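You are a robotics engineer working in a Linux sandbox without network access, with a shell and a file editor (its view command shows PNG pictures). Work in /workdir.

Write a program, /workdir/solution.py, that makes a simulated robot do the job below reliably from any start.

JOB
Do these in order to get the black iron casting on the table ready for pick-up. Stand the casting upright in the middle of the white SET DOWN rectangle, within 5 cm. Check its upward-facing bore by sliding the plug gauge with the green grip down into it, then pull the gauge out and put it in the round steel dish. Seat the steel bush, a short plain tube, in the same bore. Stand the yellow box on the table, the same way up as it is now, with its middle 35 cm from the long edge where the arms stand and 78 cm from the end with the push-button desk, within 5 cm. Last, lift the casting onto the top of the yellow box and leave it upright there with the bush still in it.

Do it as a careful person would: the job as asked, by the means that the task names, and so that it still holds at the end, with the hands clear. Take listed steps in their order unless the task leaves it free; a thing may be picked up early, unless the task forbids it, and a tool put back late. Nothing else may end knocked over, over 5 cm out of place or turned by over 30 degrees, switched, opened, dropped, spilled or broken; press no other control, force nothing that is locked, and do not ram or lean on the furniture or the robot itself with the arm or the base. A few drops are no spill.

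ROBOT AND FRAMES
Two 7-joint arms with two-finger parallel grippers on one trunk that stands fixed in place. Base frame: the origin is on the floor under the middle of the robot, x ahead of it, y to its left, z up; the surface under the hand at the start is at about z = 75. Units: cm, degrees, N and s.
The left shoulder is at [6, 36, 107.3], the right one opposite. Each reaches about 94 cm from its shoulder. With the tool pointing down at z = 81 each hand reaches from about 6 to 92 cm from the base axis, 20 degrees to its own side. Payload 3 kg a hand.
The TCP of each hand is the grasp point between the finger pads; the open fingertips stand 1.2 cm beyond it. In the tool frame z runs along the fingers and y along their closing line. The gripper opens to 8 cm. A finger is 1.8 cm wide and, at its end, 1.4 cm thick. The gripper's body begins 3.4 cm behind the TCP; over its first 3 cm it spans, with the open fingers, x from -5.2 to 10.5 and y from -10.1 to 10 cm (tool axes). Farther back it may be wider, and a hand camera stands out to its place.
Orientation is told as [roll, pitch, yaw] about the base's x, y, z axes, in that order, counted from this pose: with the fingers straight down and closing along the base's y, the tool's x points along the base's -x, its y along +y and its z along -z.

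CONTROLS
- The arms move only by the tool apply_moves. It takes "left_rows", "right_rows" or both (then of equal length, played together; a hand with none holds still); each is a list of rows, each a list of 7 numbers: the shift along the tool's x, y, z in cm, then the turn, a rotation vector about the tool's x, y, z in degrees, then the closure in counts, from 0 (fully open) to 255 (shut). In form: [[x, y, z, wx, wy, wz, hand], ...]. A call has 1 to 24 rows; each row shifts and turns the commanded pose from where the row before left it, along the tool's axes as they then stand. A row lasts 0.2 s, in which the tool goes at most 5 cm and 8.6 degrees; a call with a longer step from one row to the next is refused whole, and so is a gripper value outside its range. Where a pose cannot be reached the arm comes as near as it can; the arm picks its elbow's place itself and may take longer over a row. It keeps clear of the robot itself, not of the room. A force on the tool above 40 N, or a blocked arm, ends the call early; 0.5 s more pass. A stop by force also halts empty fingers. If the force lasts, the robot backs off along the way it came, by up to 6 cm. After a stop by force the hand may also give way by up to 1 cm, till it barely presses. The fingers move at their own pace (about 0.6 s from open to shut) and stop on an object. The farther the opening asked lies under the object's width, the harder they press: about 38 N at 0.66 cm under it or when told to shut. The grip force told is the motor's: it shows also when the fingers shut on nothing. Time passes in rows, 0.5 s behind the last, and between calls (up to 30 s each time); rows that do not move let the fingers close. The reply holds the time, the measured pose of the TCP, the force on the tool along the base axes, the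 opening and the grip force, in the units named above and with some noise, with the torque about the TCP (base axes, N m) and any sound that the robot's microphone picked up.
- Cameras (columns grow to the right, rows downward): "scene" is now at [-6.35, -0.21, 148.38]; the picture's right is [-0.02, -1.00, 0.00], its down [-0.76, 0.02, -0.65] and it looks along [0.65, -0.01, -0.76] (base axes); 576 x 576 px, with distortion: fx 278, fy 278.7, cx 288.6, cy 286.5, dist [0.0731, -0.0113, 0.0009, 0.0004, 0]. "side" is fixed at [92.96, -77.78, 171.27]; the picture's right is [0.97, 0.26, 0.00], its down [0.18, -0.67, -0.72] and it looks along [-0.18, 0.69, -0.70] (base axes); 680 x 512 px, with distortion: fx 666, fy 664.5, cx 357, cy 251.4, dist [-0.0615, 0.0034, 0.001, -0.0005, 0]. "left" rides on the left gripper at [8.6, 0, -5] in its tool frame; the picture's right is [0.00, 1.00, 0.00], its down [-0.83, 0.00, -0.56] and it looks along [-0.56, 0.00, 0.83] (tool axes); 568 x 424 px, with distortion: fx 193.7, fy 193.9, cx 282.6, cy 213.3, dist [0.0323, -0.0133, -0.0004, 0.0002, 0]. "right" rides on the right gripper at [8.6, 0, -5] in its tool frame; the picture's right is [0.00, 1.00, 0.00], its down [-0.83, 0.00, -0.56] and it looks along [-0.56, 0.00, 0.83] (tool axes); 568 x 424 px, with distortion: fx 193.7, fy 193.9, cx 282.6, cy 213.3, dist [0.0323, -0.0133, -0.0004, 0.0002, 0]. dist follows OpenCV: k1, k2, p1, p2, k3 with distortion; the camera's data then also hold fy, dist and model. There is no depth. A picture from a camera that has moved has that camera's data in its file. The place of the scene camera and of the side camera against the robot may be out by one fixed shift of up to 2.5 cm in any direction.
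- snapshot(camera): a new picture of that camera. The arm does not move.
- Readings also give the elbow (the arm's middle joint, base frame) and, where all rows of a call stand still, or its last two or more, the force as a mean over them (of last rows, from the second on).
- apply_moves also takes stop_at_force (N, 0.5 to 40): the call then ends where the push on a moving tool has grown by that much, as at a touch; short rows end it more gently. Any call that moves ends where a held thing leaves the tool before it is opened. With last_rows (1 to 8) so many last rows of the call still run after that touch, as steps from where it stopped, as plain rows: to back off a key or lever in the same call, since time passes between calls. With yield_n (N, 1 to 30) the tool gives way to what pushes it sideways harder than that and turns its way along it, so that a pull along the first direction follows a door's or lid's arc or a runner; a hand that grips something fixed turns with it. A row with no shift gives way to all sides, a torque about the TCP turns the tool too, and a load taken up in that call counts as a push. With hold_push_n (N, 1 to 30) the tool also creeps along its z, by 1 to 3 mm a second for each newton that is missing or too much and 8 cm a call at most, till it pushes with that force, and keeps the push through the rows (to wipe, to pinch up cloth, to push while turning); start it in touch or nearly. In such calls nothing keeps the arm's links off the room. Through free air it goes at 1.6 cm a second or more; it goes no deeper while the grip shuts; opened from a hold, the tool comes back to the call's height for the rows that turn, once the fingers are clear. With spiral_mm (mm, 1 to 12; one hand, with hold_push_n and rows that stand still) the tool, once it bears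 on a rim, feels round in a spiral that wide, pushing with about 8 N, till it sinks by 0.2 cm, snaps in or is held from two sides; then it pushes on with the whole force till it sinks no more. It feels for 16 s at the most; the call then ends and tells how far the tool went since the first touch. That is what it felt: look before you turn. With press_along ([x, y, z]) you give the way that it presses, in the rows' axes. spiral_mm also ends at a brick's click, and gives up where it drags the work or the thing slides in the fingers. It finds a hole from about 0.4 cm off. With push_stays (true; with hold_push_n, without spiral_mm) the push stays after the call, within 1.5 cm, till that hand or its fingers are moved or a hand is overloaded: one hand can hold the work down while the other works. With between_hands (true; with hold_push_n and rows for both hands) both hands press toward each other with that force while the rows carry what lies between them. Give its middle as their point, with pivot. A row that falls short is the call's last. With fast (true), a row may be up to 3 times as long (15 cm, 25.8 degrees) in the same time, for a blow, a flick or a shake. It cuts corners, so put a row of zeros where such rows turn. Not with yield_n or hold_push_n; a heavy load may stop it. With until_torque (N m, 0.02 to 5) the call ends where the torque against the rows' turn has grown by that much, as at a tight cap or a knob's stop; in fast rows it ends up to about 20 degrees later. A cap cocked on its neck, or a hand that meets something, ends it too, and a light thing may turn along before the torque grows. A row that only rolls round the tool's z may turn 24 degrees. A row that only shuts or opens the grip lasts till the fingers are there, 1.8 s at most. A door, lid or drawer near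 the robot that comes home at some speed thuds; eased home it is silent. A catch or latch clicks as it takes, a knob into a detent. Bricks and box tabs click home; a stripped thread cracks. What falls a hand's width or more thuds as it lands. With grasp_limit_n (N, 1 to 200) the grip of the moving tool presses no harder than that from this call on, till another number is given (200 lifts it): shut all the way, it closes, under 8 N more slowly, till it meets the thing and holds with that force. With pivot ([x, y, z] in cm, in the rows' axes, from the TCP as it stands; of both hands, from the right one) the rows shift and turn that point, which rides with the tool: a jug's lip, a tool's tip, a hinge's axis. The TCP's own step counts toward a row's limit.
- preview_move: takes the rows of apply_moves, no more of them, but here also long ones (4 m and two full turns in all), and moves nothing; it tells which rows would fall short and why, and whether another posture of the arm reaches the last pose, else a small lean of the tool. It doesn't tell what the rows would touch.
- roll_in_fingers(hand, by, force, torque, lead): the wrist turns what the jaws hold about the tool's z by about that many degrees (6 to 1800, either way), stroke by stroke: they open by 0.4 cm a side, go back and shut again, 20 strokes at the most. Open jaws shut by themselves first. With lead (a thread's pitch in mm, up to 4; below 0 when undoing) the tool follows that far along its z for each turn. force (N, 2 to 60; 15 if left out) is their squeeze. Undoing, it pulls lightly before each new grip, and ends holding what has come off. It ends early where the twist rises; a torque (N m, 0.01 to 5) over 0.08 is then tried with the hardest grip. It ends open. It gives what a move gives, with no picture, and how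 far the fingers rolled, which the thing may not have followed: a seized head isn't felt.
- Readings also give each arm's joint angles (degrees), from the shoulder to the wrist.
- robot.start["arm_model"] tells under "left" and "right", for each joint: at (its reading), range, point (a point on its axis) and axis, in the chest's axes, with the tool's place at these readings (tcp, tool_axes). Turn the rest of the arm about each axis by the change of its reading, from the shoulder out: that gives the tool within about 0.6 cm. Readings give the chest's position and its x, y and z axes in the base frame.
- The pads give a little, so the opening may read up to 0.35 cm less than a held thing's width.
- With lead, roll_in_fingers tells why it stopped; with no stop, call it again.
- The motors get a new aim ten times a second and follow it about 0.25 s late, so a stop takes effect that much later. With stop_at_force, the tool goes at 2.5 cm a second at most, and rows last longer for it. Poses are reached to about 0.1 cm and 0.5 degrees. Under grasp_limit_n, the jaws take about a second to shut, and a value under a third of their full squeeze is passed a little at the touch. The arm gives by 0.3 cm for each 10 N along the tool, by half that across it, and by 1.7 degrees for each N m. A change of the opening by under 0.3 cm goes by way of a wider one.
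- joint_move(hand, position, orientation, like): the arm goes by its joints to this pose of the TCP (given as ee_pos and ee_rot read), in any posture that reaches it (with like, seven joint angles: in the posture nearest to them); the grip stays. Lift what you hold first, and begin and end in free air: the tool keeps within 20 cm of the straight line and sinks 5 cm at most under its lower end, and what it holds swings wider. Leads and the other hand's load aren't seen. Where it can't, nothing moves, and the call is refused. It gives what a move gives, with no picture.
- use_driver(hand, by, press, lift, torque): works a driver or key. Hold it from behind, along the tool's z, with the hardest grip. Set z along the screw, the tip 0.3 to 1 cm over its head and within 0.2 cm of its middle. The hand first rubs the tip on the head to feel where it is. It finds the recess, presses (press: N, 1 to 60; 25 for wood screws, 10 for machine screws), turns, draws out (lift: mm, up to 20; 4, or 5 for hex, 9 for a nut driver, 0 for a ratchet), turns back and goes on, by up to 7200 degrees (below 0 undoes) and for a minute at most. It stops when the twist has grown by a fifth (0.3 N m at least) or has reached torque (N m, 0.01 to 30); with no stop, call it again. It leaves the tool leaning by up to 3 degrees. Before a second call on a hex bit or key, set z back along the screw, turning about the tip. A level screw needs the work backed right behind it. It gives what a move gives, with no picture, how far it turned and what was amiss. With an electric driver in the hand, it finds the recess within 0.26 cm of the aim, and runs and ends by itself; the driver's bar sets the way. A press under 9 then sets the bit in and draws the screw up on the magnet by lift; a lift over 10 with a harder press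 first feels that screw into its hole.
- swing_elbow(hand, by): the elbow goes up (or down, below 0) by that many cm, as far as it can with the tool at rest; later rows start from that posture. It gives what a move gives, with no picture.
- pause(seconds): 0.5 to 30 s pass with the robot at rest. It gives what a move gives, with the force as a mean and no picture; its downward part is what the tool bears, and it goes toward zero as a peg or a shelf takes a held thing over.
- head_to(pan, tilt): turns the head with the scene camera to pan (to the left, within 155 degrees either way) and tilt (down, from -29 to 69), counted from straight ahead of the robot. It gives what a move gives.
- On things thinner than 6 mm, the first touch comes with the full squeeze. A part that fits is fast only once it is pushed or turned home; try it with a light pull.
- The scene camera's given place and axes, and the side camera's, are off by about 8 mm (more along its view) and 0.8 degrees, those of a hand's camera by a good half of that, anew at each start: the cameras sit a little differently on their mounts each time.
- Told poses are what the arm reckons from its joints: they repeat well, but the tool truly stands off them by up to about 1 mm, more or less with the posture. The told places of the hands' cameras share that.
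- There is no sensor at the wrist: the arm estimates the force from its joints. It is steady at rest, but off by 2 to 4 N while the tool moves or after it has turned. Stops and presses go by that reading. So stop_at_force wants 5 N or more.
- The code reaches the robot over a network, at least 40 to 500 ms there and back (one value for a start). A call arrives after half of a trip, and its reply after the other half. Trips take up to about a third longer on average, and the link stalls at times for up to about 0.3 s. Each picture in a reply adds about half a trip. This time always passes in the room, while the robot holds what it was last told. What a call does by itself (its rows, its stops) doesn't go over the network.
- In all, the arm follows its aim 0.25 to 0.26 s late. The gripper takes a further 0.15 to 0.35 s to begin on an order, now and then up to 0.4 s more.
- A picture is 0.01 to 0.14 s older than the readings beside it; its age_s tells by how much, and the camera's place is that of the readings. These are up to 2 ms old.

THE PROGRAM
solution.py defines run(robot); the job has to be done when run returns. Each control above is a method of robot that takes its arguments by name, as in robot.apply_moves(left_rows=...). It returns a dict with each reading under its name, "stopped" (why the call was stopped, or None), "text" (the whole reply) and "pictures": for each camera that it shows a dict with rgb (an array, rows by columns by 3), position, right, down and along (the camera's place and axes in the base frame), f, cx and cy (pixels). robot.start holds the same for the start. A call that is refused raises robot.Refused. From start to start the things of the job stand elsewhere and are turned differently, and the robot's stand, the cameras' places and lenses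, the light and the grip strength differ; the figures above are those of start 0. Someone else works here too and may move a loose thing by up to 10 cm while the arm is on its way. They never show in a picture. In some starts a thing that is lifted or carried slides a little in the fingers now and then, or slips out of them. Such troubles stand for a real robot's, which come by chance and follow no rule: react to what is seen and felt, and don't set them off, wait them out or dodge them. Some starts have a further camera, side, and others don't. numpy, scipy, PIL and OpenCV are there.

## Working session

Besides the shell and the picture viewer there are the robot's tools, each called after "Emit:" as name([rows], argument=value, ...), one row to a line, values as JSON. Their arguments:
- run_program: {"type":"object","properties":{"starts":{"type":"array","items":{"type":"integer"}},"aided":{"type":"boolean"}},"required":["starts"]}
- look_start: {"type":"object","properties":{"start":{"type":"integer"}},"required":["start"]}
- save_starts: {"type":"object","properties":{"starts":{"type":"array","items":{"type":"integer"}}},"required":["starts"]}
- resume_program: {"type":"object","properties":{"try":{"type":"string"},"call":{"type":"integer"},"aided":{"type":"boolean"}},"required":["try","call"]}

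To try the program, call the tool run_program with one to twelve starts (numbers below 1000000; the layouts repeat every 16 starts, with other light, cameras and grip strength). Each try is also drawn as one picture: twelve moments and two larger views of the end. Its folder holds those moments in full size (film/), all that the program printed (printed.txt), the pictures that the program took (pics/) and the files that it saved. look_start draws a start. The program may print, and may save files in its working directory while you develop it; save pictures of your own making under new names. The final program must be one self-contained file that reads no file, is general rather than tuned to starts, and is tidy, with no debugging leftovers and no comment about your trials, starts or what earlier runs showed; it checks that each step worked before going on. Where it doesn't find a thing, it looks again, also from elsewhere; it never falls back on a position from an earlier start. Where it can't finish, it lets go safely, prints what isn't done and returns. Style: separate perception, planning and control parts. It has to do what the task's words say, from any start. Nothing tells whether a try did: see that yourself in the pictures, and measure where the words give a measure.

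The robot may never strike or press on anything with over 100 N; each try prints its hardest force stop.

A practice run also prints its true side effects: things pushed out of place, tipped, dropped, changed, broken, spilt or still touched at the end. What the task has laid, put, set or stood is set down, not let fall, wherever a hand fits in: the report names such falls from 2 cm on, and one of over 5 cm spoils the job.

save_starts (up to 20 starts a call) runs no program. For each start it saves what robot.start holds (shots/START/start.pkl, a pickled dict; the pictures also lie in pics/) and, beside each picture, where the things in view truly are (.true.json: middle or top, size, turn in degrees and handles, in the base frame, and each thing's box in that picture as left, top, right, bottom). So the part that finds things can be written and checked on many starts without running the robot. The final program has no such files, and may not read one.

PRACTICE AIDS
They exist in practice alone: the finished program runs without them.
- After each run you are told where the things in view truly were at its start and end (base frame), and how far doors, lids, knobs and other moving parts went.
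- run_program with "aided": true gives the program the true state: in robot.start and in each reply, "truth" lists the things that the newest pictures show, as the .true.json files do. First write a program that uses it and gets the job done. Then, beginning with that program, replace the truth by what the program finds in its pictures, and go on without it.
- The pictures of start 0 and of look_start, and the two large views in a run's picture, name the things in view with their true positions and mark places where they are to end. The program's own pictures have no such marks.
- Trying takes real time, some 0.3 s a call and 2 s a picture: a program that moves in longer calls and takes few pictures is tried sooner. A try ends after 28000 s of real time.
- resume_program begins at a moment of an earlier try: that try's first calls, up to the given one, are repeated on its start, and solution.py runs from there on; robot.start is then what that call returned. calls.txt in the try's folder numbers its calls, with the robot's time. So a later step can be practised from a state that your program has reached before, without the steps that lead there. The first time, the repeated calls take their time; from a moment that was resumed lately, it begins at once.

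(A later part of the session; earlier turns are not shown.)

```bash
cd /workdir; ls; wc -l src/*; cat build.sh; cat dev/gt.sh; cat dev/grip_test.py
```

```text
__pycache__
build.sh
dev
pics
runs
shots
solution.py
src
src_old1
src_old2
start0
v
   163 src/0_shapes.py
   376 src/1_perception.py
    45 src/1_truth.py
   663 src/2_planning.py
   172 src/3_control.py
   588 src/4_job.py
    89 src/9_debug.py
  2096 total
#!/bin/bash
cd /workdir/src
P=1_perception.py; [ "$1" = truth ] && P=1_truth.py
if [ "$1" = final ]; then cat 0_shapes.py $P 2_planning.py 3_control.py 4_job.py > ../solution.py
else cat 0_shapes.py $P 2_planning.py 3_control.py 4_job.py 9_debug.py > ../solution.py; fi
python -m py_compile ../solution.py
cd /workdir; cat src/0_shapes.py src/1_perception.py src/2_planning.py src/3_control.py dev/grip_test.py > solution.py

def run(robot):
    rig=Rig(robot); rig.closure=dict.fromkeys(SIDES,134)
    def truth():
        T={}
        for cam in ('right','left'):
            T.update({t['name']:t for t in robot.snapshot(camera=cam).get('truth',[])})
            if 'bore' in T and 'iron casting' in T: break
        return T['iron casting'],T.get('bore')
    def place():
        c,b=truth(); p=casting_about([*c['centre'][:2],75],c['yaw'])
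        return p
    yaw0={h:rig.pose(h)[3] for h in SIDES}
    T=max(SIDES,key=lambda h:rig.pose(h)[2]); ORDER=(other(T),T)
    for tall,low,limit in CONFIGS:
        p=place(); poses={}
        for h,g in ((T,(tall[0],4.5,tall[1],0,tall[2])),(other(T),(low[0],-3.5,low[1],180,low[2]))):
            q=grip_at(p,np.array(g,float)); q[3]=wrap(q[3],yaw0[h]); poses[h]=q
        try:
            rig.travel({h:[raised(poses[h],4)] for h in SIDES},step=1.5)
            if rig.feel(poses,9): print('met')
            for lim in (7,limit):
                rig.set_opening(SIDES,0,rows=8,grasp_limit_n=lim)
                rig.travel({h:[shifted(rig.pose(h),rig.aim[h][1][:,1]*(rig.aim[h][1][:,1]@(rig.measured(h)[0]-rig.aim[h][0])))] for h in SIDES})
            z0={h:rig.measured(h)[0][2] for h in SIDES}; f0={h:rig.load([h]) for h in SIDES}; g=[(rig.opening(h),round(rig.readings[h+'_finger_force'])) for h in ORDER]
            s=rig.play({h:[raised(rig.pose(h),LIFT*d) for d in progress(8,True)] for h in SIDES})
            r=rig.readings; c,b=truth()
            print(tall,low,g,'rise hands %.2f %.2f'%tuple(rig.measured(h)[0][2]-z0[h] for h in ORDER),'mid %.1f'%(c['centre'][2]-79.9),'bore %.1f'%(b['top'][2]-76.2) if b else '','tilt',c['tilt'],'low/tall %.0f %.0f'%tuple(rig.load([h])-f0[h] for h in ORDER),(s or '')[18:60])
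            rig.feel({h:raised(rig.pose(h),-LIFT) for h in SIDES},12)
        except Setback as e: print(str(e)[:70])
        rig.set_opening(SIDES,3.6,grasp_limit_n=200)
        rig.travel({h:[raised(poses[h],4)] for h in SIDES},step=1.5)
LIFT=2.2
CONFIGS=[((-0.3,8.4,28),(5,4.2,22),g) for g in (200,22,20,20,18,18,16,14)]
```

```bash
cd /workdir; cat src/0_shapes.py; cat src/2_planning.py
```

```text
"""Get the iron casting ready for pick-up.

The hands' cameras survey the table, and look again at each thing just before it is taken. The casting
is heavier than one hand's payload, so both hands carry it, each by one of its long walls; what stands
in their way is put aside first. One hand takes the plug gauge and the bush (the *pegs*) by their tops
and feels them into the bore. The yellow box is pinched at a free edge and drawn to its place.

Each step is checked by sight or by touch. After a setback the hands set down what they hold, the table
is surveyed afresh, a fallen peg is stood up, and the job goes on with the first step that is not done.

Lengths are in cm, angles in degrees, forces in N, all in the base frame unless said otherwise.
A *place* is [x, y, z, yaw] of a thing's foot. A *pose* is [x, y, z, yaw, tilt] of a TCP: the fingers
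point down, lean by tilt toward the heading yaw, and close along the level line across that heading.
"""
import itertools
from dataclasses import dataclass

import cv2
import numpy as np
from scipy import ndimage, optimize
from scipy.spatial.transform import Rotation

# ======================================================================================================
# Shapes of the things, each in its own frame
# ======================================================================================================

SIDES = ("left", "right")
TABLE = 75.0
BOX_FROM_EDGE, BOX_FROM_END = 35.0, 78.0
TOLERANCE = 5.0

# From the middle of the rectangle: about where the table's corner at the push-button desk is, and the part of
# the table on which things are sought.
TABLE_CORNER = (-36.0, 41.0, 0.0)
TABLE_MIDDLE, TABLE_REACH = (-5.0, -20.0, 0.0), (31.0, 61.0)

# Casting: the origin lies under the bore, x points to its closed end and y to its tall wall.
CASTING_MIDDLE = (3.5, 0.35, 0.0)
CASTING_WEIGHT, WALL = 31.0, 1.75
BORE_TOP, BORE_BOTTOM = 5.0, 1.2
TALL_WALL_GRIP, LOW_WALL_GRIP = (-0.3, 4.5, 8.4), (5.0, -3.5, 4.2)

# Box: the origin lies under its middle and its open side faces -x.
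BOX_TOP = 21.6
BOX_TOP_MIDDLE = (0.8, 0.0, BOX_TOP)

DISH_RIM, DISH_FLOOR = 4.2, 1.4

# How high a peg's foot stands in each of its homes, and how high it comes in. A spot is a free place on the table.
SEATS = {"casting": BORE_BOTTOM, "dish": DISH_FLOOR, "spot": 0.0}
ENTRIES = {"casting": BORE_TOP + 2.6, "dish": DISH_RIM + 2.0, "spot": 3.0}


@dataclass(frozen=True)
class Peg:
    """An upright cylinder that goes into the bore."""
    length: float
    width: float
    pinch: float  # how much of its upper end the fingers take
    waist: float  # how far from its foot they take it when it lies
    waist_width: float


PEGS = {"gauge": Peg(10.4, 3.2, 2.2, 5.8, 1.8), "bush": Peg(5.2, 2.8, 2.6, 3.9, 2.8)}

# Solids are upright prisms: x from, x to, y from, y to, top, and a radius added round them. With a radius
# under 0, the solid is a thin wall at that distance.
SOLIDS = {
    "casting": [(-4.0, 11.0, -4.65, 5.35, 1.2, 0), (0, 0, 0, 0, BORE_TOP, 2.2), (-3.5, 7.5, -4.4, -2.6, 5.0, 0),
                (7.0, 10.8, -3.5, 5.2, 4.4, 0), (-2.2, 1.8, 3.7, 5.3, 9.9, 0), (1.8, 2.8, 3.7, 5.3, 9.2, 0),
                (2.8, 3.8, 3.7, 5.3, 8.2, 0), (3.8, 5.0, 3.7, 5.3, 7.3, 0), (5.0, 8.3, 3.7, 5.3, 6.2, 0),
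                (-4.0, -2.9, 1.3, 4.9, 6.45, 0), (-4.0, -1.2, 0.5, 3.7, 5.7, 0)],
    "gauge": [(0, 0, 0, 0, 10.4, 1.6)],
    "bush": [(0, 0, 0, 0, 5.2, 1.4)],
    "lying gauge": [(-4.2, 4.2, 0, 0, 3.2, 1.6)],
    "lying bush": [(-1.8, 1.8, 0, 0, 2.8, 1.4)],
    "dish": [(0, 0, 0, 0, 0.6, 7.0), (0, 0, 0, 0, DISH_RIM, -7.2)],
    "spot": [],
    "pole": [(0, 0, 0, 0, 160, 4.5)],
    "box": [(-6.4, 7.8, -12.5, 12.5, BOX_TOP, 0), (-7.8, -6.4, -12.5, -12.2, BOX_TOP, 0),
            (-7.8, -6.4, 12.2, 12.5, BOX_TOP, 0)],
    # The furniture of the cell, from the middle of the rectangle: table, push-button desk, small parts,
    # the fences at both ends, the machine's low fixture and its tall parts.
    "area": [(-200, 200, -200, 200, 0, 0), (-8, 30, 26, 45, 10.5, 0),
             (13, 60, -17, 45, 3.3, 0), (19, 32, -36, -17, 3.3, 0),
             (-46, 200, 41, 200, 200, 0), (-46, 200, -200, -100, 200, 0),
             (19, 200, -200, -67, 14, 0), (35, 200, -200, -67, 200, 0), (48, 200, -200, 200, 200, 0)],
}


def lying(place):
    """A lying peg's place is under its middle, heads toward its foot and has its tilt as a fifth number."""
    return len(place) > 4


def shape_of(name, place):
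    return "lying " + name if lying(place) else name


def to_base(place, points):
    """Points given in the frame of a place (or of many places), in the base frame."""
    place, points = np.asarray(place, float), np.asarray(points, float)
    c, s = np.cos(np.radians(place[..., 3])), np.sin(np.radians(place[..., 3]))
    x, y, z = points[..., 0], points[..., 1], points[..., 2]
    return np.stack(np.broadcast_arrays(c * x - s * y, s * x + c * y, z), -1) + place[..., :3]


def to_local(place, points):
    return to_base([0, 0, 0, -place[3]], np.asarray(points, float) - place[:3])


def gap_to(name, place, points):
    """The distance from points to a thing."""
    local = to_local(place, points).astype(np.float32)
    gap = np.full(local.shape[:-1], np.inf, np.float32)
    for x0, x1, y0, y1, top, radius in SOLIDS[shape_of(name, place)]:
        dx = np.maximum(np.abs(local[..., 0] - (x0 + x1) / 2) - (x1 - x0) / 2, 0)
        dy = np.maximum(np.abs(local[..., 1] - (y0 + y1) / 2) - (y1 - y0) / 2, 0)
        aside = np.sqrt(dx * dx + dy * dy) - abs(radius)
        aside = np.maximum(aside if radius >= 0 else np.abs(aside) - 0.3, 0)
        above = np.maximum(local[..., 2] - top, 0)
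        gap = np.minimum(gap, np.sqrt(aside * aside + above * above))
    return gap


def attitude(poses):
    """The tool's axes, as columns, at one or many poses."""
    yaw, tilt = np.radians(poses[..., 3]), np.radians(poses[..., 4])
    c, s, ct, st = np.cos(yaw), np.sin(yaw), np.cos(tilt), np.sin(tilt)
    return np.stack([np.stack([-ct * c, -ct * s, -st], -1), np.stack([-s, c, 0 * c], -1),
                     np.stack([st * c, st * s, -ct], -1)], -1)


def shifted(pose, by):
    out = np.array(pose, float)
    out[:3] += by
    return out


def raised(pose, height):
    return shifted(pose, (0, 0, height))


def at_height(pose, height):
    return raised(pose, height - pose[2])


def drawn_back(pose, distance):
    return shifted(pose, -distance * attitude(pose)[:, 2])


def wrap(angle, about=0.0):
    return (angle - about + 180) % 360 - 180 + about


def apart(a, b):
    """The level distance between two points, places or poses."""
    return float(np.hypot(a[0] - b[0], a[1] - b[1]))


class Setback(Exception):
    """A step did not go as planned and has to be taken up again."""


# ======================================================================================================
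# Planning
# ======================================================================================================

HOVER = 9.0  # a hand looks once more from this far over its grip
CRUISE = TABLE + 32.0  # an empty hand passes over everything on the table at this height
PARKED = {"left": np.array([44.0, 28.0, 113.0, -45.0, 0.0]), "right": np.array([42.0, -44.0, 113.0, 40.0, 0.0])}
WALL_OPENING, PEG_PLAY = 3.8, 2.4
RIGHTING_GRIPS = ((0, 25), (0, 12), (180, -45), (180, -30))  # yaw from a lying peg's heading, and tilt
WALL_GRIPS = {"tall": [np.array([*TALL_WALL_GRIP, 0, tilt]) for tilt in (14, 20, 28, 42)],
              "low": [np.array([*LOW_WALL_GRIP, 180, tilt]) for tilt in (22, 28)]}
# Where one hand pinches a thing to draw it over the table: the point, the tilts, the width there and the dislike.
PINCHES = {"box": [((-7.0, -12.4, 18.8), (20, 35, 50), 0.2, 0.0), ((-7.0, 12.4, 18.8), (20, 35, 50), 0.2, 0.0),
                   ((-5.2, 11.5, 21.3), (-25, -12, 0, 15), 2.0, 1.5)],
           "casting": [(TALL_WALL_GRIP, (0, 14, 28, 42), WALL, 0.5), (LOW_WALL_GRIP, (-22, -35), WALL, 0.0)]}
PINCH_OPENINGS = {"box": 4.2, "casting": WALL_OPENING}
LEAST_SPREAD = 42  # the angle that two hands on the casting need between them
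ASIDE_COST = 6.0  # what it is worth not to have to put a thing aside
OPEN_GROUND = (52.0, 0.0)  # where the hands can come at a thing from most sides
CAMERA_IN_TOOL, CAMERA_PITCH = np.array([8.6, 0.0, -5.0]), 34.0
AWAY, CLOSE, GONE, UNCHECKED = range(4)  # how a leg of a route stands to the thing that it works on


def lattice(xs, ys, zs):
    return np.array(list(itertools.product(xs, ys, zs)), float)


HAND_POINTS = np.vstack([
    lattice((-2.5, 0, 2.5), np.linspace(-10, 10, 11), (-3.8,)),
    lattice((-2.7, 2.7), np.linspace(-10.3, 10.3, 11), (-5.8, -7.9, -10)),
    lattice((0,), (-10.3, 10.3), (-5.8, -7.9, -10)),
    lattice((-5.2,), (-1.8, 0, 1.8), (-4.8, -6.6, -8.5)),
    lattice((8.0, 10.6), (-1.3, 1.3), (-4.8, -7.9)),
    lattice((4.5, 6.3), (-0.6, 0.6), (-7.2,))])
# Balls round the wrist and the hand, in the tool's frame: x, y, z, radius.
WRIST_BALLS = np.array([(0, 0, -13, 4.8), (5.5, 0, -13, 3.3), (0, 0, -19, 5.2), (0, 0, -25, 5.2)])
HAND_BALLS = np.array([(0, -7, -6.5, 3.8), (0, 0, -6.5, 3.8), (0, 7, -6.5, 3.8), (9.3, 0, -6.3, 2.0)])
POLE = np.array([-13.0, 0.0, 0.0, 0.0])  # it carries the robot's head


def finger_points(opening):
    outline = [(0, 1.2), (1.4, 1.2), (0, -0.6), (1.7, -0.6), (2.6, -2.0), (0.3, -2.0), (2.6, -3.5)]
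    return np.array([(x, sign * (opening / 2 + y), z) for x in (-0.9, 0.9) for sign in (-1, 1) for y, z in outline])


def in_base(poses, points):
    """Points of the tool at many poses."""
    return poses[..., None, :3] + points @ np.swapaxes(attitude(poses), -1, -2)


def crowding(gap, margin):
    """The cost of a clearance: none when ample, steep under the margin, endless under a third of it."""
    cost = np.clip(1 - gap / (margin + 2.5), 0, None) ** 2 + 20 * np.clip(1 - gap / margin, 0, None) ** 2
    return np.where(gap < margin / 3, np.inf, cost)


class Arm:
    """The kinematics of one arm, for many postures at once."""

    def __init__(self, side, start):
        model = start["arm_model"][side]
        origin, axes = np.array(start["chest position"], float), np.array(start["chest axes"], float)
        self.inward = -1.0 if side == "left" else 1.0
        self.at, self.limits = np.array(model["at"], float), np.array(model["range"], float)
        self.points = origin + np.array(model["point"]) @ axes
        self.axes = np.array(model["axis"]) @ axes
        self.axes /= np.linalg.norm(self.axes, axis=1, keepdims=True)
        self.tcp, self.tool = origin + np.array(model["tcp"]) @ axes, (np.array(model["tool_axes"]) @ axes).T
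        self.shoulder = self.points[0]
        self.rest = self.follow(np.array([10.0, -30, 0, 136, 0, 73, -35]), np.tile(PARKED[side], (1, 4, 1)))[0][0, -1]

    def forward(self, q):
        """The TCP, the tool's axes, and a point and the direction of each joint's axis."""
        turn, shift = np.tile(np.eye(3), (len(q), 1, 1)), np.zeros((len(q), 3))
        points, axes = [], []
        for point, axis, angle in zip(self.points, self.axes, np.radians(q - self.at).T):
            points.append(turn @ point + shift)
            axes.append(turn @ axis)
            cross = np.cross(np.eye(3), axis)
            turn = turn @ (np.eye(3) + np.sin(angle)[:, None, None] * cross
                           + (1 - np.cos(angle))[:, None, None] * (cross @ cross))
            shift = points[-1] - turn @ point
        return turn @ self.tcp + shift, turn @ self.tool, np.stack(points, 1), np.stack(axes, 1)

    def follow(self, posture, paths):
        """The postures along paths of poses, by the least motion of the joints, and the cost of each.

        Postures cost more near a joint's stop, near full stretch and where joints have to race.
        """
        q, postures, costs = np.broadcast_to(posture, (len(paths), 7)), [], []
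        for poses in np.swapaxes(paths, 0, 1):
            wanted = attitude(poses)
            for _ in range(3):
                tcp, tool, points, axes = self.forward(q)
                error = np.hstack([poses[:, :3] - tcp, 15 * np.cross(tool, wanted, axis=1).sum(2)])
                jacobian = np.concatenate([np.cross(axes, tcp[:, None] - points), 30 * axes], 2)
                normal = np.swapaxes(jacobian, 1, 2) @ jacobian + 0.3 * np.eye(6)
                step = (jacobian @ np.linalg.solve(normal, error[..., None]))[..., 0]
                q = q + np.clip(np.degrees(step), -25, 25)
            room = np.minimum(np.minimum(q - self.limits[:, 0], self.limits[:, 1] - q).min(1), q[:, 3] - 36)
            leverage = np.sqrt(np.linalg.eigvalsh(normal)[:, 0])
            cost = 3 * np.clip(1 - room / 25, 0, None) ** 2 + 4 * np.clip(1 - leverage / 9, 0, None) ** 2
            postures.append(q)
            costs.append(np.where((room > 2) & (np.linalg.norm(error, axis=1) < 0.5), cost, np.inf))
        return np.stack(postures, 1), np.stack(costs, 1)

    def postures_at(self, pose):
        """Distinct postures in which the arm reaches a pose."""
        seeds = np.random.default_rng(0).uniform(*(0.7 * self.limits.T), (90, 7))
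        seeds[:, 3], seeds[:, 5] = 110, 60
        postures, costs = (each[:, -1] for each in self.follow(seeds, np.tile(pose, (len(seeds), 9, 1))))
        found = []
        for index in np.argsort(costs)[:np.isfinite(costs).sum()]:
            if all(np.abs(postures[index] - posture).max() > 16 for posture in found):
                found.append(postures[index])
        return found

    def balls(self, q):
        """Balls that cover the links, then the hand: their centres for each posture, and their radii."""
        tcp, tool, points, axes = self.forward(q.reshape(-1, 7))
        shoulder, upper, elbow, wrist = (points[:, i] for i in (0, 2, 3, 4))
        bar, forearm = self.inward * axes[:, 5], -axes[:, 4]
        forearm = forearm * np.sign(((elbow - wrist) * forearm).sum(1, keepdims=True))
        links = [(shoulder - (0, 0, 18), 8), (shoulder, 10), ((shoulder + upper) / 2, 7.5), (upper, 7),
                 (elbow, 9), (wrist + 31 * forearm, 6.5),
                 (wrist + 22 * forearm, 6.5), (wrist + 14 * forearm + 5.5 * bar, 5),
                 (wrist + 7 * forearm + 7.5 * bar, 4.8), (wrist + 8 * bar, 5.3), (wrist, 6)]
        on_tool = np.vstack([WRIST_BALLS, HAND_BALLS])
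        centres = np.concatenate([np.stack([centre for centre, _ in links], 1),
                                  tcp[:, None] + on_tool[:, :3] @ np.swapaxes(tool, 1, 2)], 1)
        radii = np.array([radius for _, radius in links] + list(on_tool[:, 3]), np.float32)
        return centres.reshape(q.shape[:-1] + (-1, 3)).astype(np.float32), radii

    def heading(self, point):
        return np.degrees(np.arctan2(point[1] - self.shoulder[1], point[0] - self.shoulder[0]))

    def overreach(self, point):
        """The dislike of a point on the other arm's side."""
        return max(0, self.inward * point[1] - 10) / 8

    def easy_yaw(self, point):
< truncated lines 306-601 >
..."The ways of a held peg, as low as can be, to the entry of a home, down into it and of the hand away."""
        point = raised(self.places[home], hold.lowest(home) + hold.height)
        poses = [self.arms[hold.side].pose(point, yaw, hold.tilt) for yaw in range(0, 360, 15)]
        heights = [(TABLE + hold.height + foot, foot / 6) for foot in (ENTRIES[home], 12.5, BOX_TOP + 2.5)]
        ends = [(bore_hidden(self.places[home], pose) if home == "casting" else 0,
                 [raised(pose, ENTRIES[home] - hold.lowest(home)), pose, hold.way_out(pose)[0]]) for pose in poses]
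        return self._ways(hold.side, ends, [CLOSE, CLOSE], hold.width + 0.9, heights, after, target=home, hold=hold)

    def errands(self, name, homes):
        """How a standing peg can be taken and brought to each of its homes in turn, the best first."""
        errands = []
        for tilt, side in itertools.product((0, 12, -12, 24, -24, 36, -36), SIDES):
            hold, dislike = Hold.by_top(name, side, tilt), abs(tilt) / 8 + 3 * self.failures.count((name, side))
            ways = self.take_peg(hold)[:1] if dislike < cheapest(errands) - 1 else []
            for home in homes:
                onward = ways and self.bring_peg(hold, home, ways[-1])[:1]
                ways = onward and ways + onward
            if ways:
                errands = ranked(errands + [Errand(dislike + sum(way.cost for way in ways), hold, ways)])
        return errands

    def take_lying(self, hold, turn, grips):
        """The best way down to a lying peg, taken as turned so far, for each grip (yaw from its heading, tilt)."""
        place, ends = self.places[hold.name][:4] + (0, 0, 0, turn), []
        for yaw, tilt in grips:
            dip = 1.2 * np.cos(np.radians(tilt)) + 0.9 * abs(np.sin(np.radians(tilt)))
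            pose = grip_at(place, np.array([PEGS[hold.name].length / 2 - hold.height, 0, dip + 0.35, yaw, tilt]))
            pose = self.arms[hold.side].pose(pose, pose[3], tilt)
            ends.append((0, [raised(pose, HOVER), pose]))
        ways = self._ways(hold.side, ends, [CLOSE], hold.width + hold.play, target=hold.name)
        return ranked({way.index: way for way in ways[::-1]}.values())

    def righting(self, name):
        """How a lying peg is stood up: the hold, the way down to it and the spot for it; or None."""
        peg, options = PEGS[name], []
        for side, turn, (flip, tilt) in itertools.product(SIDES, (0, 180) if name == "bush" else (0,), RIGHTING_GRIPS):
            hold = Hold(name, side, tilt + (90 if flip else -90), peg.waist, peg.waist_width)
            options += [(way, hold) for way in self.take_lying(hold, turn, [(flip, tilt)])]
        least, best = np.inf, None
        for (distance, spot), (way, hold) in itertools.product(self.free_places(name, self.places[name])[:12], options):
            self.places["spot"], cost = spot, way.cost + distance / 6
            if cost + 2 < least:
                cost += cheapest(self.bring_peg(hold, "spot", way))
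                if cost < least:
                    least, best = cost, (hold, way, spot)
        return best

    def clearing(self, name):
        """How a lying peg is laid down where there is more room: the hold and the ways there and on; or None.

        Fingers that come down askew turn the peg square as they shut. The bush also fits between them lengthwise.
        """
        peg, options = PEGS[name], []
        kinds = [(peg.waist_width, 2.4, (0,), 0), (peg.waist_width, 2.8, (-20, 20), 1),
                 (peg.waist_width, 3.8, (-40, 40), 3)] + [(peg.length, 2.2, (75, 90, 105), 2)] * (name == "bush")
        choices = itertools.product(SIDES, kinds, (0, 180), (-40, -20, 0, 20))
        for side, (width, play, yaws, dislike), flip, tilt in choices:
            hold = Hold(name, side, tilt + (90 if flip else -90), peg.length / 2, width, play)
            options += [(way.cost + dislike + abs(tilt) / 20, hold, way)
                        for way in self.take_lying(hold, 0, [(flip + yaw, tilt) for yaw in yaws])[:1]]
        spots = sorted((spot for way, spot in self.free_places(name, self.places[name], 11) if way),
                       key=lambda spot: apart(spot, self.places[name]) + apart(spot, OPEN_GROUND))
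        for (_, hold, way), spot in itertools.product(sorted(options, key=lambda option: option[0])[:6], spots[:6]):
            *_, height, _, tilt = raised(way.route[-1], 1 + TABLE - self.places[name][2])
            poses = [self.arms[hold.side].pose([*spot[:2], height], yaw, tilt) for yaw in range(0, 360, 30)]
            onward = self._ways(hold.side, [(0, [raised(pose, 4), pose]) for pose in poses], [CLOSE], hold.width,
                                [(height + over, over / 6) for over in (6, 12, BOX_TOP + 2)], way, hold=hold)
            if onward:
                return hold, way, onward[0]
        return None

    def slides(self, name, goal):
        """Pinches for drawing a thing to a place, the best first: the way, the hand, the grip and its width."""
        place, options = self.places[name], []
        grips = [(np.array([*point, flip, -tilt if flip else tilt]), width, dislike)
                 for point, tilts, width, dislike in PINCHES[name] for tilt in tilts for flip in (0, 180)]
        for side, arm in self.arms.items():
            ends = [(dislike, drawing_route(name, grip, place, goal, arm.easy_yaw(to_base(place, grip[:3]))))
                    for grip, _, dislike in grips]
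            stages = [CLOSE] + [GONE] * (len(ends[0][1]) - 2)
            options += [(way, side, *grips[way.index][:2])
                        for way in self._ways(side, ends, stages, PINCH_OPENINGS[name], target=name)]
        return sorted(options, key=lambda option: option[0].cost)

    # ---- two hands ----

    def cargo(self):
        """The things that ride in the casting."""
        return [name for name in PEGS if name in self.places and apart(self.places[name], self.places["casting"]) < 2]

    def note(self, name, place):
        """Notes a new place of a thing. The casting takes its cargo along."""
        for rider in self.cargo() if name == "casting" else ():
            self.places[rider] = shifted(self.places[rider], place[:3] - self.places[name][:3])
        self.places[name] = place

    def casting_carries(self, spots, movable=()):
        """Ways to carry the casting to one of some spots (middle, yaw, dislike), the best first."""
        start, carries = self.places["casting"], []
        for walls in (("tall", "low"), ("low", "tall")):
            grips = {side: WALL_GRIPS[wall] for side, wall in zip(SIDES, walls)}
            holds = {side: self._holds(side, grips[side], movable) for side in SIDES}
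            if not all(holds.values()):
                continue
            for middle, yaw, dislike in spots:
                if abs(wrap(yaw + grips["left"][0][3] - self.arms["left"].heading(middle) + 90)) < 90:
                    goal = casting_about(middle, wrap(yaw, start[3]))
                    heights = [height for height in TABLE + np.array([3.5, 13.5, BOX_TOP + 3])
                               if height > max(start[2], goal[2]) + 2]
                    for height in heights[:2]:
                        carries += self._pairings(grips, holds, goal, height, dislike + (height - TABLE) / 15, movable)
        return ranked(carries)

    def _holds(self, side, grips, movable):
        """The ways in which one arm gets from its rest to a wall and lifts it: index of the grip, posture and cost."""
        arm, start = self.arms[side], self.places["casting"]
        routes = [carry_route(grip, start, start, start[2] + 3)[:5] for grip in grips]
        holds = [(index, posture) for index, route in enumerate(routes) for posture in arm.postures_at(route[0])]
        if not holds:
            return []
        which, postures = map(np.array, zip(*holds))
        lifts = Motions(arm, routes, CARRY_COUNTS[:4], CARRY_STAGES[:4], WALL_OPENING, postures, which)
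        lead = self.swings(side, arm.rest, postures)[0] + np.array(grips)[which, 4] / 60
        cost = lead + lifts.cost + sum(lifts.near(name, place, name == "casting") for name, place in self.places.items()
                                       if name not in [*movable, *self.cargo()])
        return [(*holds[i], lead[i]) for i in np.flatnonzero(np.isfinite(cost))]

    def _pairings(self, grips, holds, goal, height, dislike, movable):
        """The best carries to one goal at one height."""
        start, motions, own, tilts = self.places["casting"], {}, {}, {}
        for side in SIDES:
            which, postures, lead = map(np.array, zip(*holds[side]))
            routes = [carry_route(grip, start, goal, height) for grip in grips[side]]
            motions[side] = Motions(self.arms[side], routes, CARRY_COUNTS, CARRY_STAGES, WALL_OPENING, postures, which)
            own[side], tilts[side] = lead + motions[side].cost, np.array(grips[side])[which, 4]
        cost = np.where(np.add.outer(*tilts.values()) >= LEAST_SPREAD, dislike + np.add.outer(*own.values()), np.inf)
        if not np.isfinite(cost).any():
            return []
        cost += meeting(*(motions[side].balls for side in SIDES))
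        hindrances = {name: self._hindrance(name, place, motions, goal, height)
                      for name, place in self.places.items() if name not in self.cargo()}
        for name, hindrance in hindrances.items():
            cost += np.minimum(hindrance, ASIDE_COST) if name in movable else hindrance
        best = [np.unravel_index(index, cost.shape) for index in np.argsort(cost, axis=None)[:2]]
        return [Carry(cost[pair], {side: grips[side][holds[side][i][0]] for side, i in zip(SIDES, pair)},
                      {side: holds[side][i][1] for side, i in zip(SIDES, pair)}, height, goal,
                      [name for name in movable if hindrances[name][pair] > ASIDE_COST])
                for pair in best]

    def _hindrance(self, name, place, motions, goal, height):
        """How much a thing is in the way of each pairing of the two arms' motions, and of the casting."""
        cost = np.add.outer(*(motions[side].near(name, place, name == "casting") for side in SIDES))
        if name == "casting":
            return cost
        way, landing = casting_sweep(self.places["casting"], goal, height)
        clear = gap_to(name, place, way).min() > 2.4 and gap_to(name, place, landing + (0, 0, 2)).min() > 1.5
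        return cost + (0 if clear else np.inf)

    def entry_order(self, carry):
        """The order in which the arms best swing to the start of a carry; empty if they would meet."""
        def cost(first, second):
            balls = {side: self.swings(side, self.rig.joints(side), carry.postures[side])[1] for side in SIDES}
            return (meeting(balls[first], self._standing(second))
                    + meeting(balls[second], self._standing(first, carry.postures[first]))).item()
        order = min((SIDES, SIDES[::-1]), key=lambda order: cost(*order))
        return order if np.isfinite(cost(*order)) else ()

    def free_places(self, name, near, room=7.0):
        """Places on the table, round a place, where a thing has some room: how far each is, and the place."""
        area, free = self.places["area"], []
        if name == "box":
            shifts = [(x, y, 0) for x in (0, 2.5, 4, 6) for y in (0, -3, -6)]
            outline, room = lattice((-7.8, 0, 7.8), np.linspace(-12.5, 12.5, 7), (2,)), 1.0
        else:
            shifts = [(0, 0, 0)] + [to_base([0, 0, 0, turn], (way, 0, 0))
                                    for way in (8, 13, 18, 24) for turn in range(0, 360, 30)]
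            outline = np.array([(0, 0, 2.0)])
        for shift in shifts:
            place = shifted([*near[:2], TABLE, near[3]], shift)
            gaps = {thing: gap_to(thing, self.places[thing], to_base(place, outline)).min()
                    for thing in self.places if thing != name}
            inside = name == "box" or (-30 < place[0] - area[0] < 5 and -65 < place[1] - area[1] < 15)
            if inside and gaps.pop("area") > 1 and min(gaps.values()) > room:
                free.append((np.linalg.norm(shift), place))
        return free

    def places_aside(self, name, carry):
        """Free places near a thing where it is out of a carry's way, the best first."""
        motions = {side: Motions(self.arms[side], [route], CARRY_COUNTS, CARRY_STAGES, WALL_OPENING,
                                 carry.postures[side]) for side, route in carry.routes(self.places["casting"]).items()}
        judged = [(self._hindrance(name, place, motions, carry.goal, carry.height).item(),
                   way / (3 if name == "box" else 12), place)
                  for way, place in self.free_places(name, self.places[name])]
        return [place for cost, _, place in sorted(judged, key=lambda each: each[0] + each[1]) if cost < ASIDE_COST / 2]

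    def workable(self, spots):
        """Ways to carry the casting, the best first, from the first one on whose blockers can all be put aside."""
        on_table = self.places["casting"][2] == spots[0][0][2] == TABLE
        movable = [name for name in (*PEGS, "box") if on_table and self.places[name][2] == TABLE]
        carries = self.casting_carries(spots, movable)
        for index, carry in enumerate(carries[:12]):
            if all(self.places_aside(name, carry) for name in carry.blockers):
                return carries[index:]
        return self.casting_carries(spots) if carries else []

    def open_place(self, spots):
        """A place to which one hand can draw the casting, and from which two can carry it to a spot; or None."""
        start, options = self.places["casting"], []
        others = [name for name in self.places if name not in ("casting", *self.cargo())]
        for way, heading, turn in itertools.product((5, 10, 16), range(0, 360, 30), (0, -25, 25, -50, 50)):
            middle = to_base([*to_base(start, CASTING_MIDDLE), heading], (way, 0, 0))
            goal = casting_about(middle, start[3] + turn)
            swept = casting_sweep(start, goal, TABLE + 2)[0].reshape(16, -1, 3)
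            gaps = {name: gap_to(name, self.places[name], swept).min(1) for name in others}
            on_table = swept[-1, :, 0].min() > self.places["area"][0] + TABLE_CORNER[0] + 3
            if on_table and all(gap.min() > min(gap[0] - 0.3, 1.8) for gap in gaps.values()):
                options.append((way / 12 + abs(turn) / 60 + apart(middle, OPEN_GROUND) / 10
                                + abs(wrap(2 * goal[3] - 180)) / 100 + max(0, 14 - gaps["box"][-1]) / 4, goal))
        goals = (goal for _, goal in sorted(options, key=lambda option: option[0])[:40] if self.slides("casting", goal))
        for goal in itertools.islice(goals, 12):
            self.note("casting", goal)
            carries = self.workable(spots)
            self.note("casting", start)
            if carries:
                return goal
        return None
```

```bash
cd /workdir; sed -n 138,300p src/2_planning.py
```

```text
    def overreach(self, point):
        """The dislike of a point on the other arm's side."""
        return max(0, self.inward * point[1] - 10) / 8

    def easy_yaw(self, point):
        """The yaw at which the last joint is in the middle of its range."""
        return self.heading(point) + 45 * self.inward

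    def pose(self, point, yaw, tilt):
        """A pose with its yaw wound into the range of the last joint."""
        return np.array([*point[:3], wrap(yaw, self.easy_yaw(point)), tilt], float)


def subdivide(routes, counts):
    """Paths of poses along routes of waypoints, with so many steps for each leg."""
    legs = [routes[:, i, None] + (routes[:, i + 1, None] - routes[:, i, None]) * np.linspace(0, 1, n + 1)[1:, None]
            for i, n in enumerate(counts)]
    return np.concatenate(legs, 1)


def steps_for(routes):
    legs = np.abs(np.diff(routes, axis=1))
    return np.maximum(np.ceil(np.maximum(np.linalg.norm(legs[..., :3], axis=-1) / 4,
                                         legs[..., 3:].max(-1) / 14).max(0)), 1).astype(int)


def meeting(one, two):
    """The cost of how near two arms come, for each pairing of their alternatives. Each is given by its balls."""
    (centres, radii), (others, other_radii) = one, two
    least = np.full((len(centres), len(others)), np.inf, np.float32)
    for step in range(max(centres.shape[1], others.shape[1])):
        a, b = (each[:, min(step, each.shape[1] - 1)].reshape(-1, 3) for each in (centres, others))
        squares = (a * a).sum(1)[:, None] + (b * b).sum(1) - 2 * a @ b.T
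        distance = np.sqrt(np.abs(squares)).reshape(len(centres), len(radii), len(others), -1)
        least = np.minimum(least, ((distance - radii[:, None, None]).min(1) - other_radii).min(2))
    return np.where(least > -2.0, 2 * np.clip(1 - least / 3, 0, None) ** 2, np.inf)


class Motions:
    """Alternative motions of one arm. Each follows one of some routes, from a posture of its own."""

    def __init__(self, arm, routes, counts, stages, opening, postures, which=None, load=np.zeros((0, 3))):
        paths, stage = subdivide(np.array(routes, float), counts), np.repeat(stages, counts)
        self.which = np.arange(len(paths)) if which is None else np.asarray(which)
        joints, strain = arm.follow(postures, paths[self.which])
        checked = stage != UNCHECKED
        self.stage, self.end = stage[checked], joints[:, -1]
        self.hand = in_base(paths[:, checked], np.vstack([HAND_POINTS, finger_points(opening), load]))
        self.loaded = len(load)
        self.balls = arm.balls(joints[:, checked])
        self.cost = strain[:, checked].max(1) + np.linalg.norm(np.diff(joints, axis=1), axis=-1).sum(1) / 600
        self.cost += self.links_near("pole", POLE)

    def links_near(self, name, place, live=slice(None)):
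        centres, radii = self.balls
        gap = gap_to(name, place, centres[:, live, :-len(HAND_BALLS)]) - radii[:-len(HAND_BALLS)]
        return crowding(gap.min((1, 2), initial=np.inf), 2.0)

    def near(self, name, place, target=False):
        """The cost of how near each motion comes to a thing.

        Close to its target, the hand may touch it with its load, or with its fingers if it is empty.
        """
        live = self.stage <= (CLOSE if target else GONE)
        close = (self.stage[live] == CLOSE) & (target or name == "area")
        gap = gap_to(name, place, self.hand[:, live])
        gap[:, close, -self.loaded if self.loaded else len(HAND_POINTS):] = np.inf
        hand = crowding(gap.min(2, initial=np.inf), np.where(close, 0.15 if target else 0.8, 1.2)).max(1, initial=0)
        return hand[self.which] + self.links_near(name, place, live)


@dataclass
class Hold:
    """How a hand holds a peg, told for the peg upright."""
    name: str
    side: str
    tilt: float
    height: float  # of the TCP over the peg's foot
    width: float
    play: float = PEG_PLAY  # how much wider the fingers come down on it

    @classmethod
    def by_top(cls, name, side, tilt):
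        peg, lean = PEGS[name], np.radians(abs(tilt))
        return cls(name, side, tilt, peg.length - peg.pinch + 1.2 * np.cos(lean) + 0.9 * np.sin(lean), peg.width)

    def rims(self, margin=0.0):
        """Points round the two ends of the peg, in the tool's frame."""
        peg = PEGS[self.name]
        ends = [[0, 0, z - self.height, turn] for z in (-margin, peg.length) for turn in range(0, 360, 45)]
        return to_base(ends, (peg.width / 2 + margin, 0, 0)) @ attitude(np.array([0, 0, 0, 0, self.tilt]))

    def lowest(self, home):
        """How low the peg's foot gets in a home while it is held: the fingers have to stay over the bore's rim."""
        peg = PEGS[self.name]
        return max(SEATS[home], BORE_TOP + 0.2 + peg.pinch - peg.length if home == "casting" else 0)

    def way_out(self, pose):
        """The poses by which the opened hand leaves the standing peg."""
        back = drawn_back(pose, 5) if abs(self.tilt) > 40 else raised(pose, 5)
        return [back, raised(back, 6)]


@dataclass
class Way:
    """A planned route of one hand."""
    cost: float
    route: list
    index: int  # which of the offered endings it has
    posture: np.ndarray  # in which the arm ends


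@dataclass
class Errand:
    """How a hand takes a peg, and its ways: first down to the peg, then to each of its homes."""
    cost: float
    hold: Hold
    ways: list


@dataclass
class Carry:
    """How two hands take the casting, how high they carry it and where they put it."""
    cost: float
    grips: dict  # for each hand, its pose in the casting's frame
    postures: dict  # for each arm, the posture at its first waypoint
    height: float
    goal: np.ndarray
    blockers: list  # the things that have to be put aside first

    def routes(self, start):
        return {side: carry_route(grip, start, self.goal, self.height) for side, grip in self.grips.items()}


def grip_at(place, grip):
    """A pose given in a thing's frame, in the base frame."""
    return np.array([*to_base(place, grip[:3]), place[3] + grip[3], grip[4]])


def casting_between(start, goal, share):
    """The casting's place on a straight way along which it turns about its middle."""
    middle = to_base(start, CASTING_MIDDLE) * (1 - share) + to_base(goal, CASTING_MIDDLE) * share
    return casting_about(middle, start[3] * (1 - share) + goal[3] * share)


def casting_about(middle, yaw):
    return np.array([*to_base([*middle, yaw], np.negative(CASTING_MIDDLE)), yaw])


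def casting_sweep(start, goal, height):
    """Points of the casting's base on its way, and where it comes down."""
    base = lattice(np.linspace(-4, 11, 7), np.linspace(-4.7, 5.4, 5), (0,))
    way = np.vstack([to_base(casting_between(start, goal, share), base) for share in np.linspace(0, 1, 16)])
    way[:, 2] = height
    return way, to_base(goal, base)


CARRY_STAGES = [AWAY, AWAY, CLOSE] + [GONE] * 8
CARRY_COUNTS = [2, 2, 3, 3, 3, 3, 3, 3, 3, 2, 1]


def off_wall(pose):
    return [raised(pose, HOVER), drawn_back(raised(pose, HOVER), 8)]
```

```bash
cd /workdir; sed -n 300,445p src/2_planning.py
```

```text
    return [raised(pose, HOVER), drawn_back(raised(pose, HOVER), 8)]


def carry_route(grip, start, goal, height):
    """A hand's waypoints: two that lead in, its hover, its grip, five in the air, the goal and two that lead out."""
    stations = [casting_between(start, goal, share) for share in np.linspace(0, 1, 5)]
    stations = [start] + [raised(station, height - station[2]) for station in stations] + [goal]
    hover = raised(grip_at(start, grip), HOVER)
    near = drawn_back(hover, 6)
    return ([raised(near, max(0, CRUISE - 2 - near[2])), near, hover] + [grip_at(place, grip) for place in stations]
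            + off_wall(grip_at(goal, grip)))


def bore_hidden(casting, pose):
    """The dislike of a pose over the bore from which the hand's camera has to look past the tall wall."""
    return 2.5 * max(0, 1 - abs(wrap(pose[3] - casting[3] + 80)) / 70)


def drawing_route(name, grip, start, goal, yaw):
    """A hand's waypoints for drawing a thing over the table, wound to about a yaw: in, at the grip, along and out.

    The box first comes forward, clear of the small parts beside it, and then goes along the table.
    """
    if name == "box":
        stations = [start] + [np.array([goal[0], y, *start[2:]]) for y in (min(start[1], goal[1]), goal[1])]
    else:
        stations = [casting_between(start, goal, share) for share in np.linspace(0, 1, 5)]
    poses = np.array([grip_at(station, grip) for station in stations])
    poses[:, 3] += wrap(poses[0, 3], yaw) - poses[0, 3]
    return [drawn_back(poses[0], HOVER), *poses, drawn_back(poses[-1], HOVER)]


def transit(here, goal, height):
    """Waypoints from pose to pose, at no less than a height on the way across."""
    return [here, raised(here, max(0, height - here[2])), raised(goal, max(0, height - goal[2])), goal]


def ranked(ways):
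    return sorted((way for way in ways if np.isfinite(way.cost)), key=lambda way: way.cost)


def cheapest(ways):
    return ways[0].cost if ways else np.inf


def other(side):
    return SIDES[1 - SIDES.index(side)]


class Planner:
    """Chooses grips and routes that the arms reach and that keep clear of everything known."""

    def __init__(self, rig, places):
        self.rig, self.places = rig, places
        self.arms = {side: Arm(side, rig.readings) for side in SIDES}
        self.failures = []  # a peg and a hand, for each time that the hand could not bring it home

    # ---- one hand ----

    def _standing(self, side, posture=None):
        posture = self.rig.joints(side) if posture is None else posture
        return self.arms[side].balls(posture[None, None])

    def _judged(self, side, routes, stages, opening, target=None, hold=None, posture=None):
        """The motions of one arm along routes, with all their costs. stages tells how each leg stands to the target."""
        motions = Motions(self.arms[side], routes, steps_for(np.array(routes)), stages, opening,
                          self.rig.joints(side) if posture is None else posture,
                          load=hold.rims() if hold else np.zeros((0, 3)))
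        motions.cost += meeting(motions.balls, self._standing(other(side)))[:, 0]
        targets = [target, *self.cargo()] if target == "casting" else [target]
        for name, place in self.places.items():
            if not (hold and name == hold.name) and np.isfinite(motions.cost).any():
                motions.cost += motions.near(name, place, name in targets)
        return motions

    def _ways(self, side, ends, stages, opening, heights=None, after=None, **how):
        """The ways to some endings (dislike, list of poses), the best first; from here, or after another way.

        The hand crosses the table at no less than one of some heights (height, dislike). An empty hand keeps high.
        """
        here, posture = (after.route[-1], after.posture) if after else (self.rig.pose(side), None)
        options = [(index, dislike + extra + self.arms[side].overreach(end[0]), transit(here, end[0], height) + end[1:])
                   for index, (dislike, end) in enumerate(ends)
                   for height, extra in heights or [(0, apart(here, end[0]) / 20), (CRUISE, 0.4)]]
        motions = self._judged(side, [route for _, _, route in options], [UNCHECKED, AWAY, AWAY] + stages, opening,
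                               posture=posture, **how)
        return ranked(Way(cost + dislike, route, index, end)
                      for (index, dislike, route), cost, end in zip(options, motions.cost, motions.end))

    def ways_to(self, side, pose):
        return self._ways(side, [(0, [pose])], [], self.rig.opening(side))

    def swings(self, side, starts, ends):
        """Moves by the joints from postures to postures: their costs in the room, and their balls."""
        arm, (starts, ends) = self.arms[side], np.broadcast_arrays(np.atleast_2d(starts), np.atleast_2d(ends))
        joints = starts[:, None] + (ends - starts)[:, None] * np.linspace(0, 1, 13)[:, None]
        tcp = arm.forward(joints.reshape(-1, 7))[0].reshape(len(joints), -1, 3)
        line = tcp[:, :1] + (tcp[:, -1:] - tcp[:, :1]) * np.linspace(0, 1, 13)[:, None]
        stray = np.linalg.norm(tcp[:, :, None] - line[:, None], axis=-1).min(2).max(1)
        sag = tcp[:, [0, -1], 2].min(1) - tcp[..., 2].min(1)
        cost = np.where((stray < 18) & (sag < 4.5), np.linalg.norm(ends - starts, axis=1) / 200, np.inf)
        centres, radii = arm.balls(joints)
        for name, place in [*self.places.items(), ("pole", POLE)]:
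            cost += crowding(np.minimum((gap_to(name, place, centres) - radii).min((1, 2)),
                                        gap_to(name, place, tcp).min(1) - 3), 2.0)
        return cost, (centres, radii)

    def ways_to_rest(self, side):
        """The ways to poses from which the arm swings freely into its rest."""
        here, arm = self.rig.pose(side), self.arms[side]
        ends = [np.array([*(here[:2] + share * (PARKED[side][:2] - here[:2])), max(here[2], CRUISE), here[3], tilt])
                for share in (0, 0.2, 0.5, 0.8) for tilt in (here[4], 0)] + [PARKED[side]]
        ways = self._ways(side, [(0, [end]) for end in ends], [], self.rig.opening(side),
                          [(0, 0.4), (min(here[2] + 6, CRUISE), 0.2), (CRUISE, 0)])
        if ways:
            costs, balls = self.swings(side, [way.posture for way in ways], arm.rest)
            for way, cost in zip(ways, costs + meeting(balls, self._standing(other(side)))[:, 0]):
                way.cost += cost
        return ranked(ways)

    def viewpoints(self, side, point, distance, least_slant, unlike):
        """The ways to poses from which the hand's camera sees a point, if possible from a new direction."""
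        ends = []
        for yaw, slant in itertools.product(range(0, 360, 30), range(least_slant, 51, 14)):
            sight = attitude(np.array([0, 0, 0, yaw, slant]))[:, 2]
            pose = self.arms[side].pose(np.asarray(point) - distance * sight, yaw, slant - CAMERA_PITCH + 8)
            sameness = 0 if unlike is None else max(0, 1 - abs(wrap(yaw - unlike)) / 80)
            ends.append((slant / 40 + 3 * sameness, [shifted(pose, -attitude(pose) @ CAMERA_IN_TOOL)]))
        return self._ways(side, ends, [], self.rig.opening(side))

    def take_peg(self, hold, short=0.0):
        """The ways to a hover over a standing peg and down to its top, or to some way short of it."""
        point = raised(self.places[hold.name], hold.height + short)
        poses = [self.arms[hold.side].pose(point, yaw, hold.tilt) for yaw in range(0, 360, 15)]
        return self._ways(hold.side, [(0, [raised(pose, HOVER), pose]) for pose in poses], [CLOSE],
                          hold.width + hold.play, target=hold.name)

    def bring_peg(self, hold, home, after=None):
        """The ways of a held peg, as low as can be, to the entry of a home, down into it and of the hand away."""
        point = raised(self.places[home], hold.lowest(home) + hold.height)
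        poses = [self.arms[hold.side].pose(point, yaw, hold.tilt) for yaw in range(0, 360, 15)]
        heights = [(TABLE + hold.height + foot, foot / 6) for foot in (ENTRIES[home], 12.5, BOX_TOP + 2.5)]
        ends = [(bore_hidden(self.places[home], pose) if home == "casting" else 0,
                 [raised(pose, ENTRIES[home] - hold.lowest(home)), pose, hold.way_out(pose)[0]]) for pose in poses]
        return self._ways(hold.side, ends, [CLOSE, CLOSE], hold.width + 0.9, heights, after, target=home, hold=hold)
```

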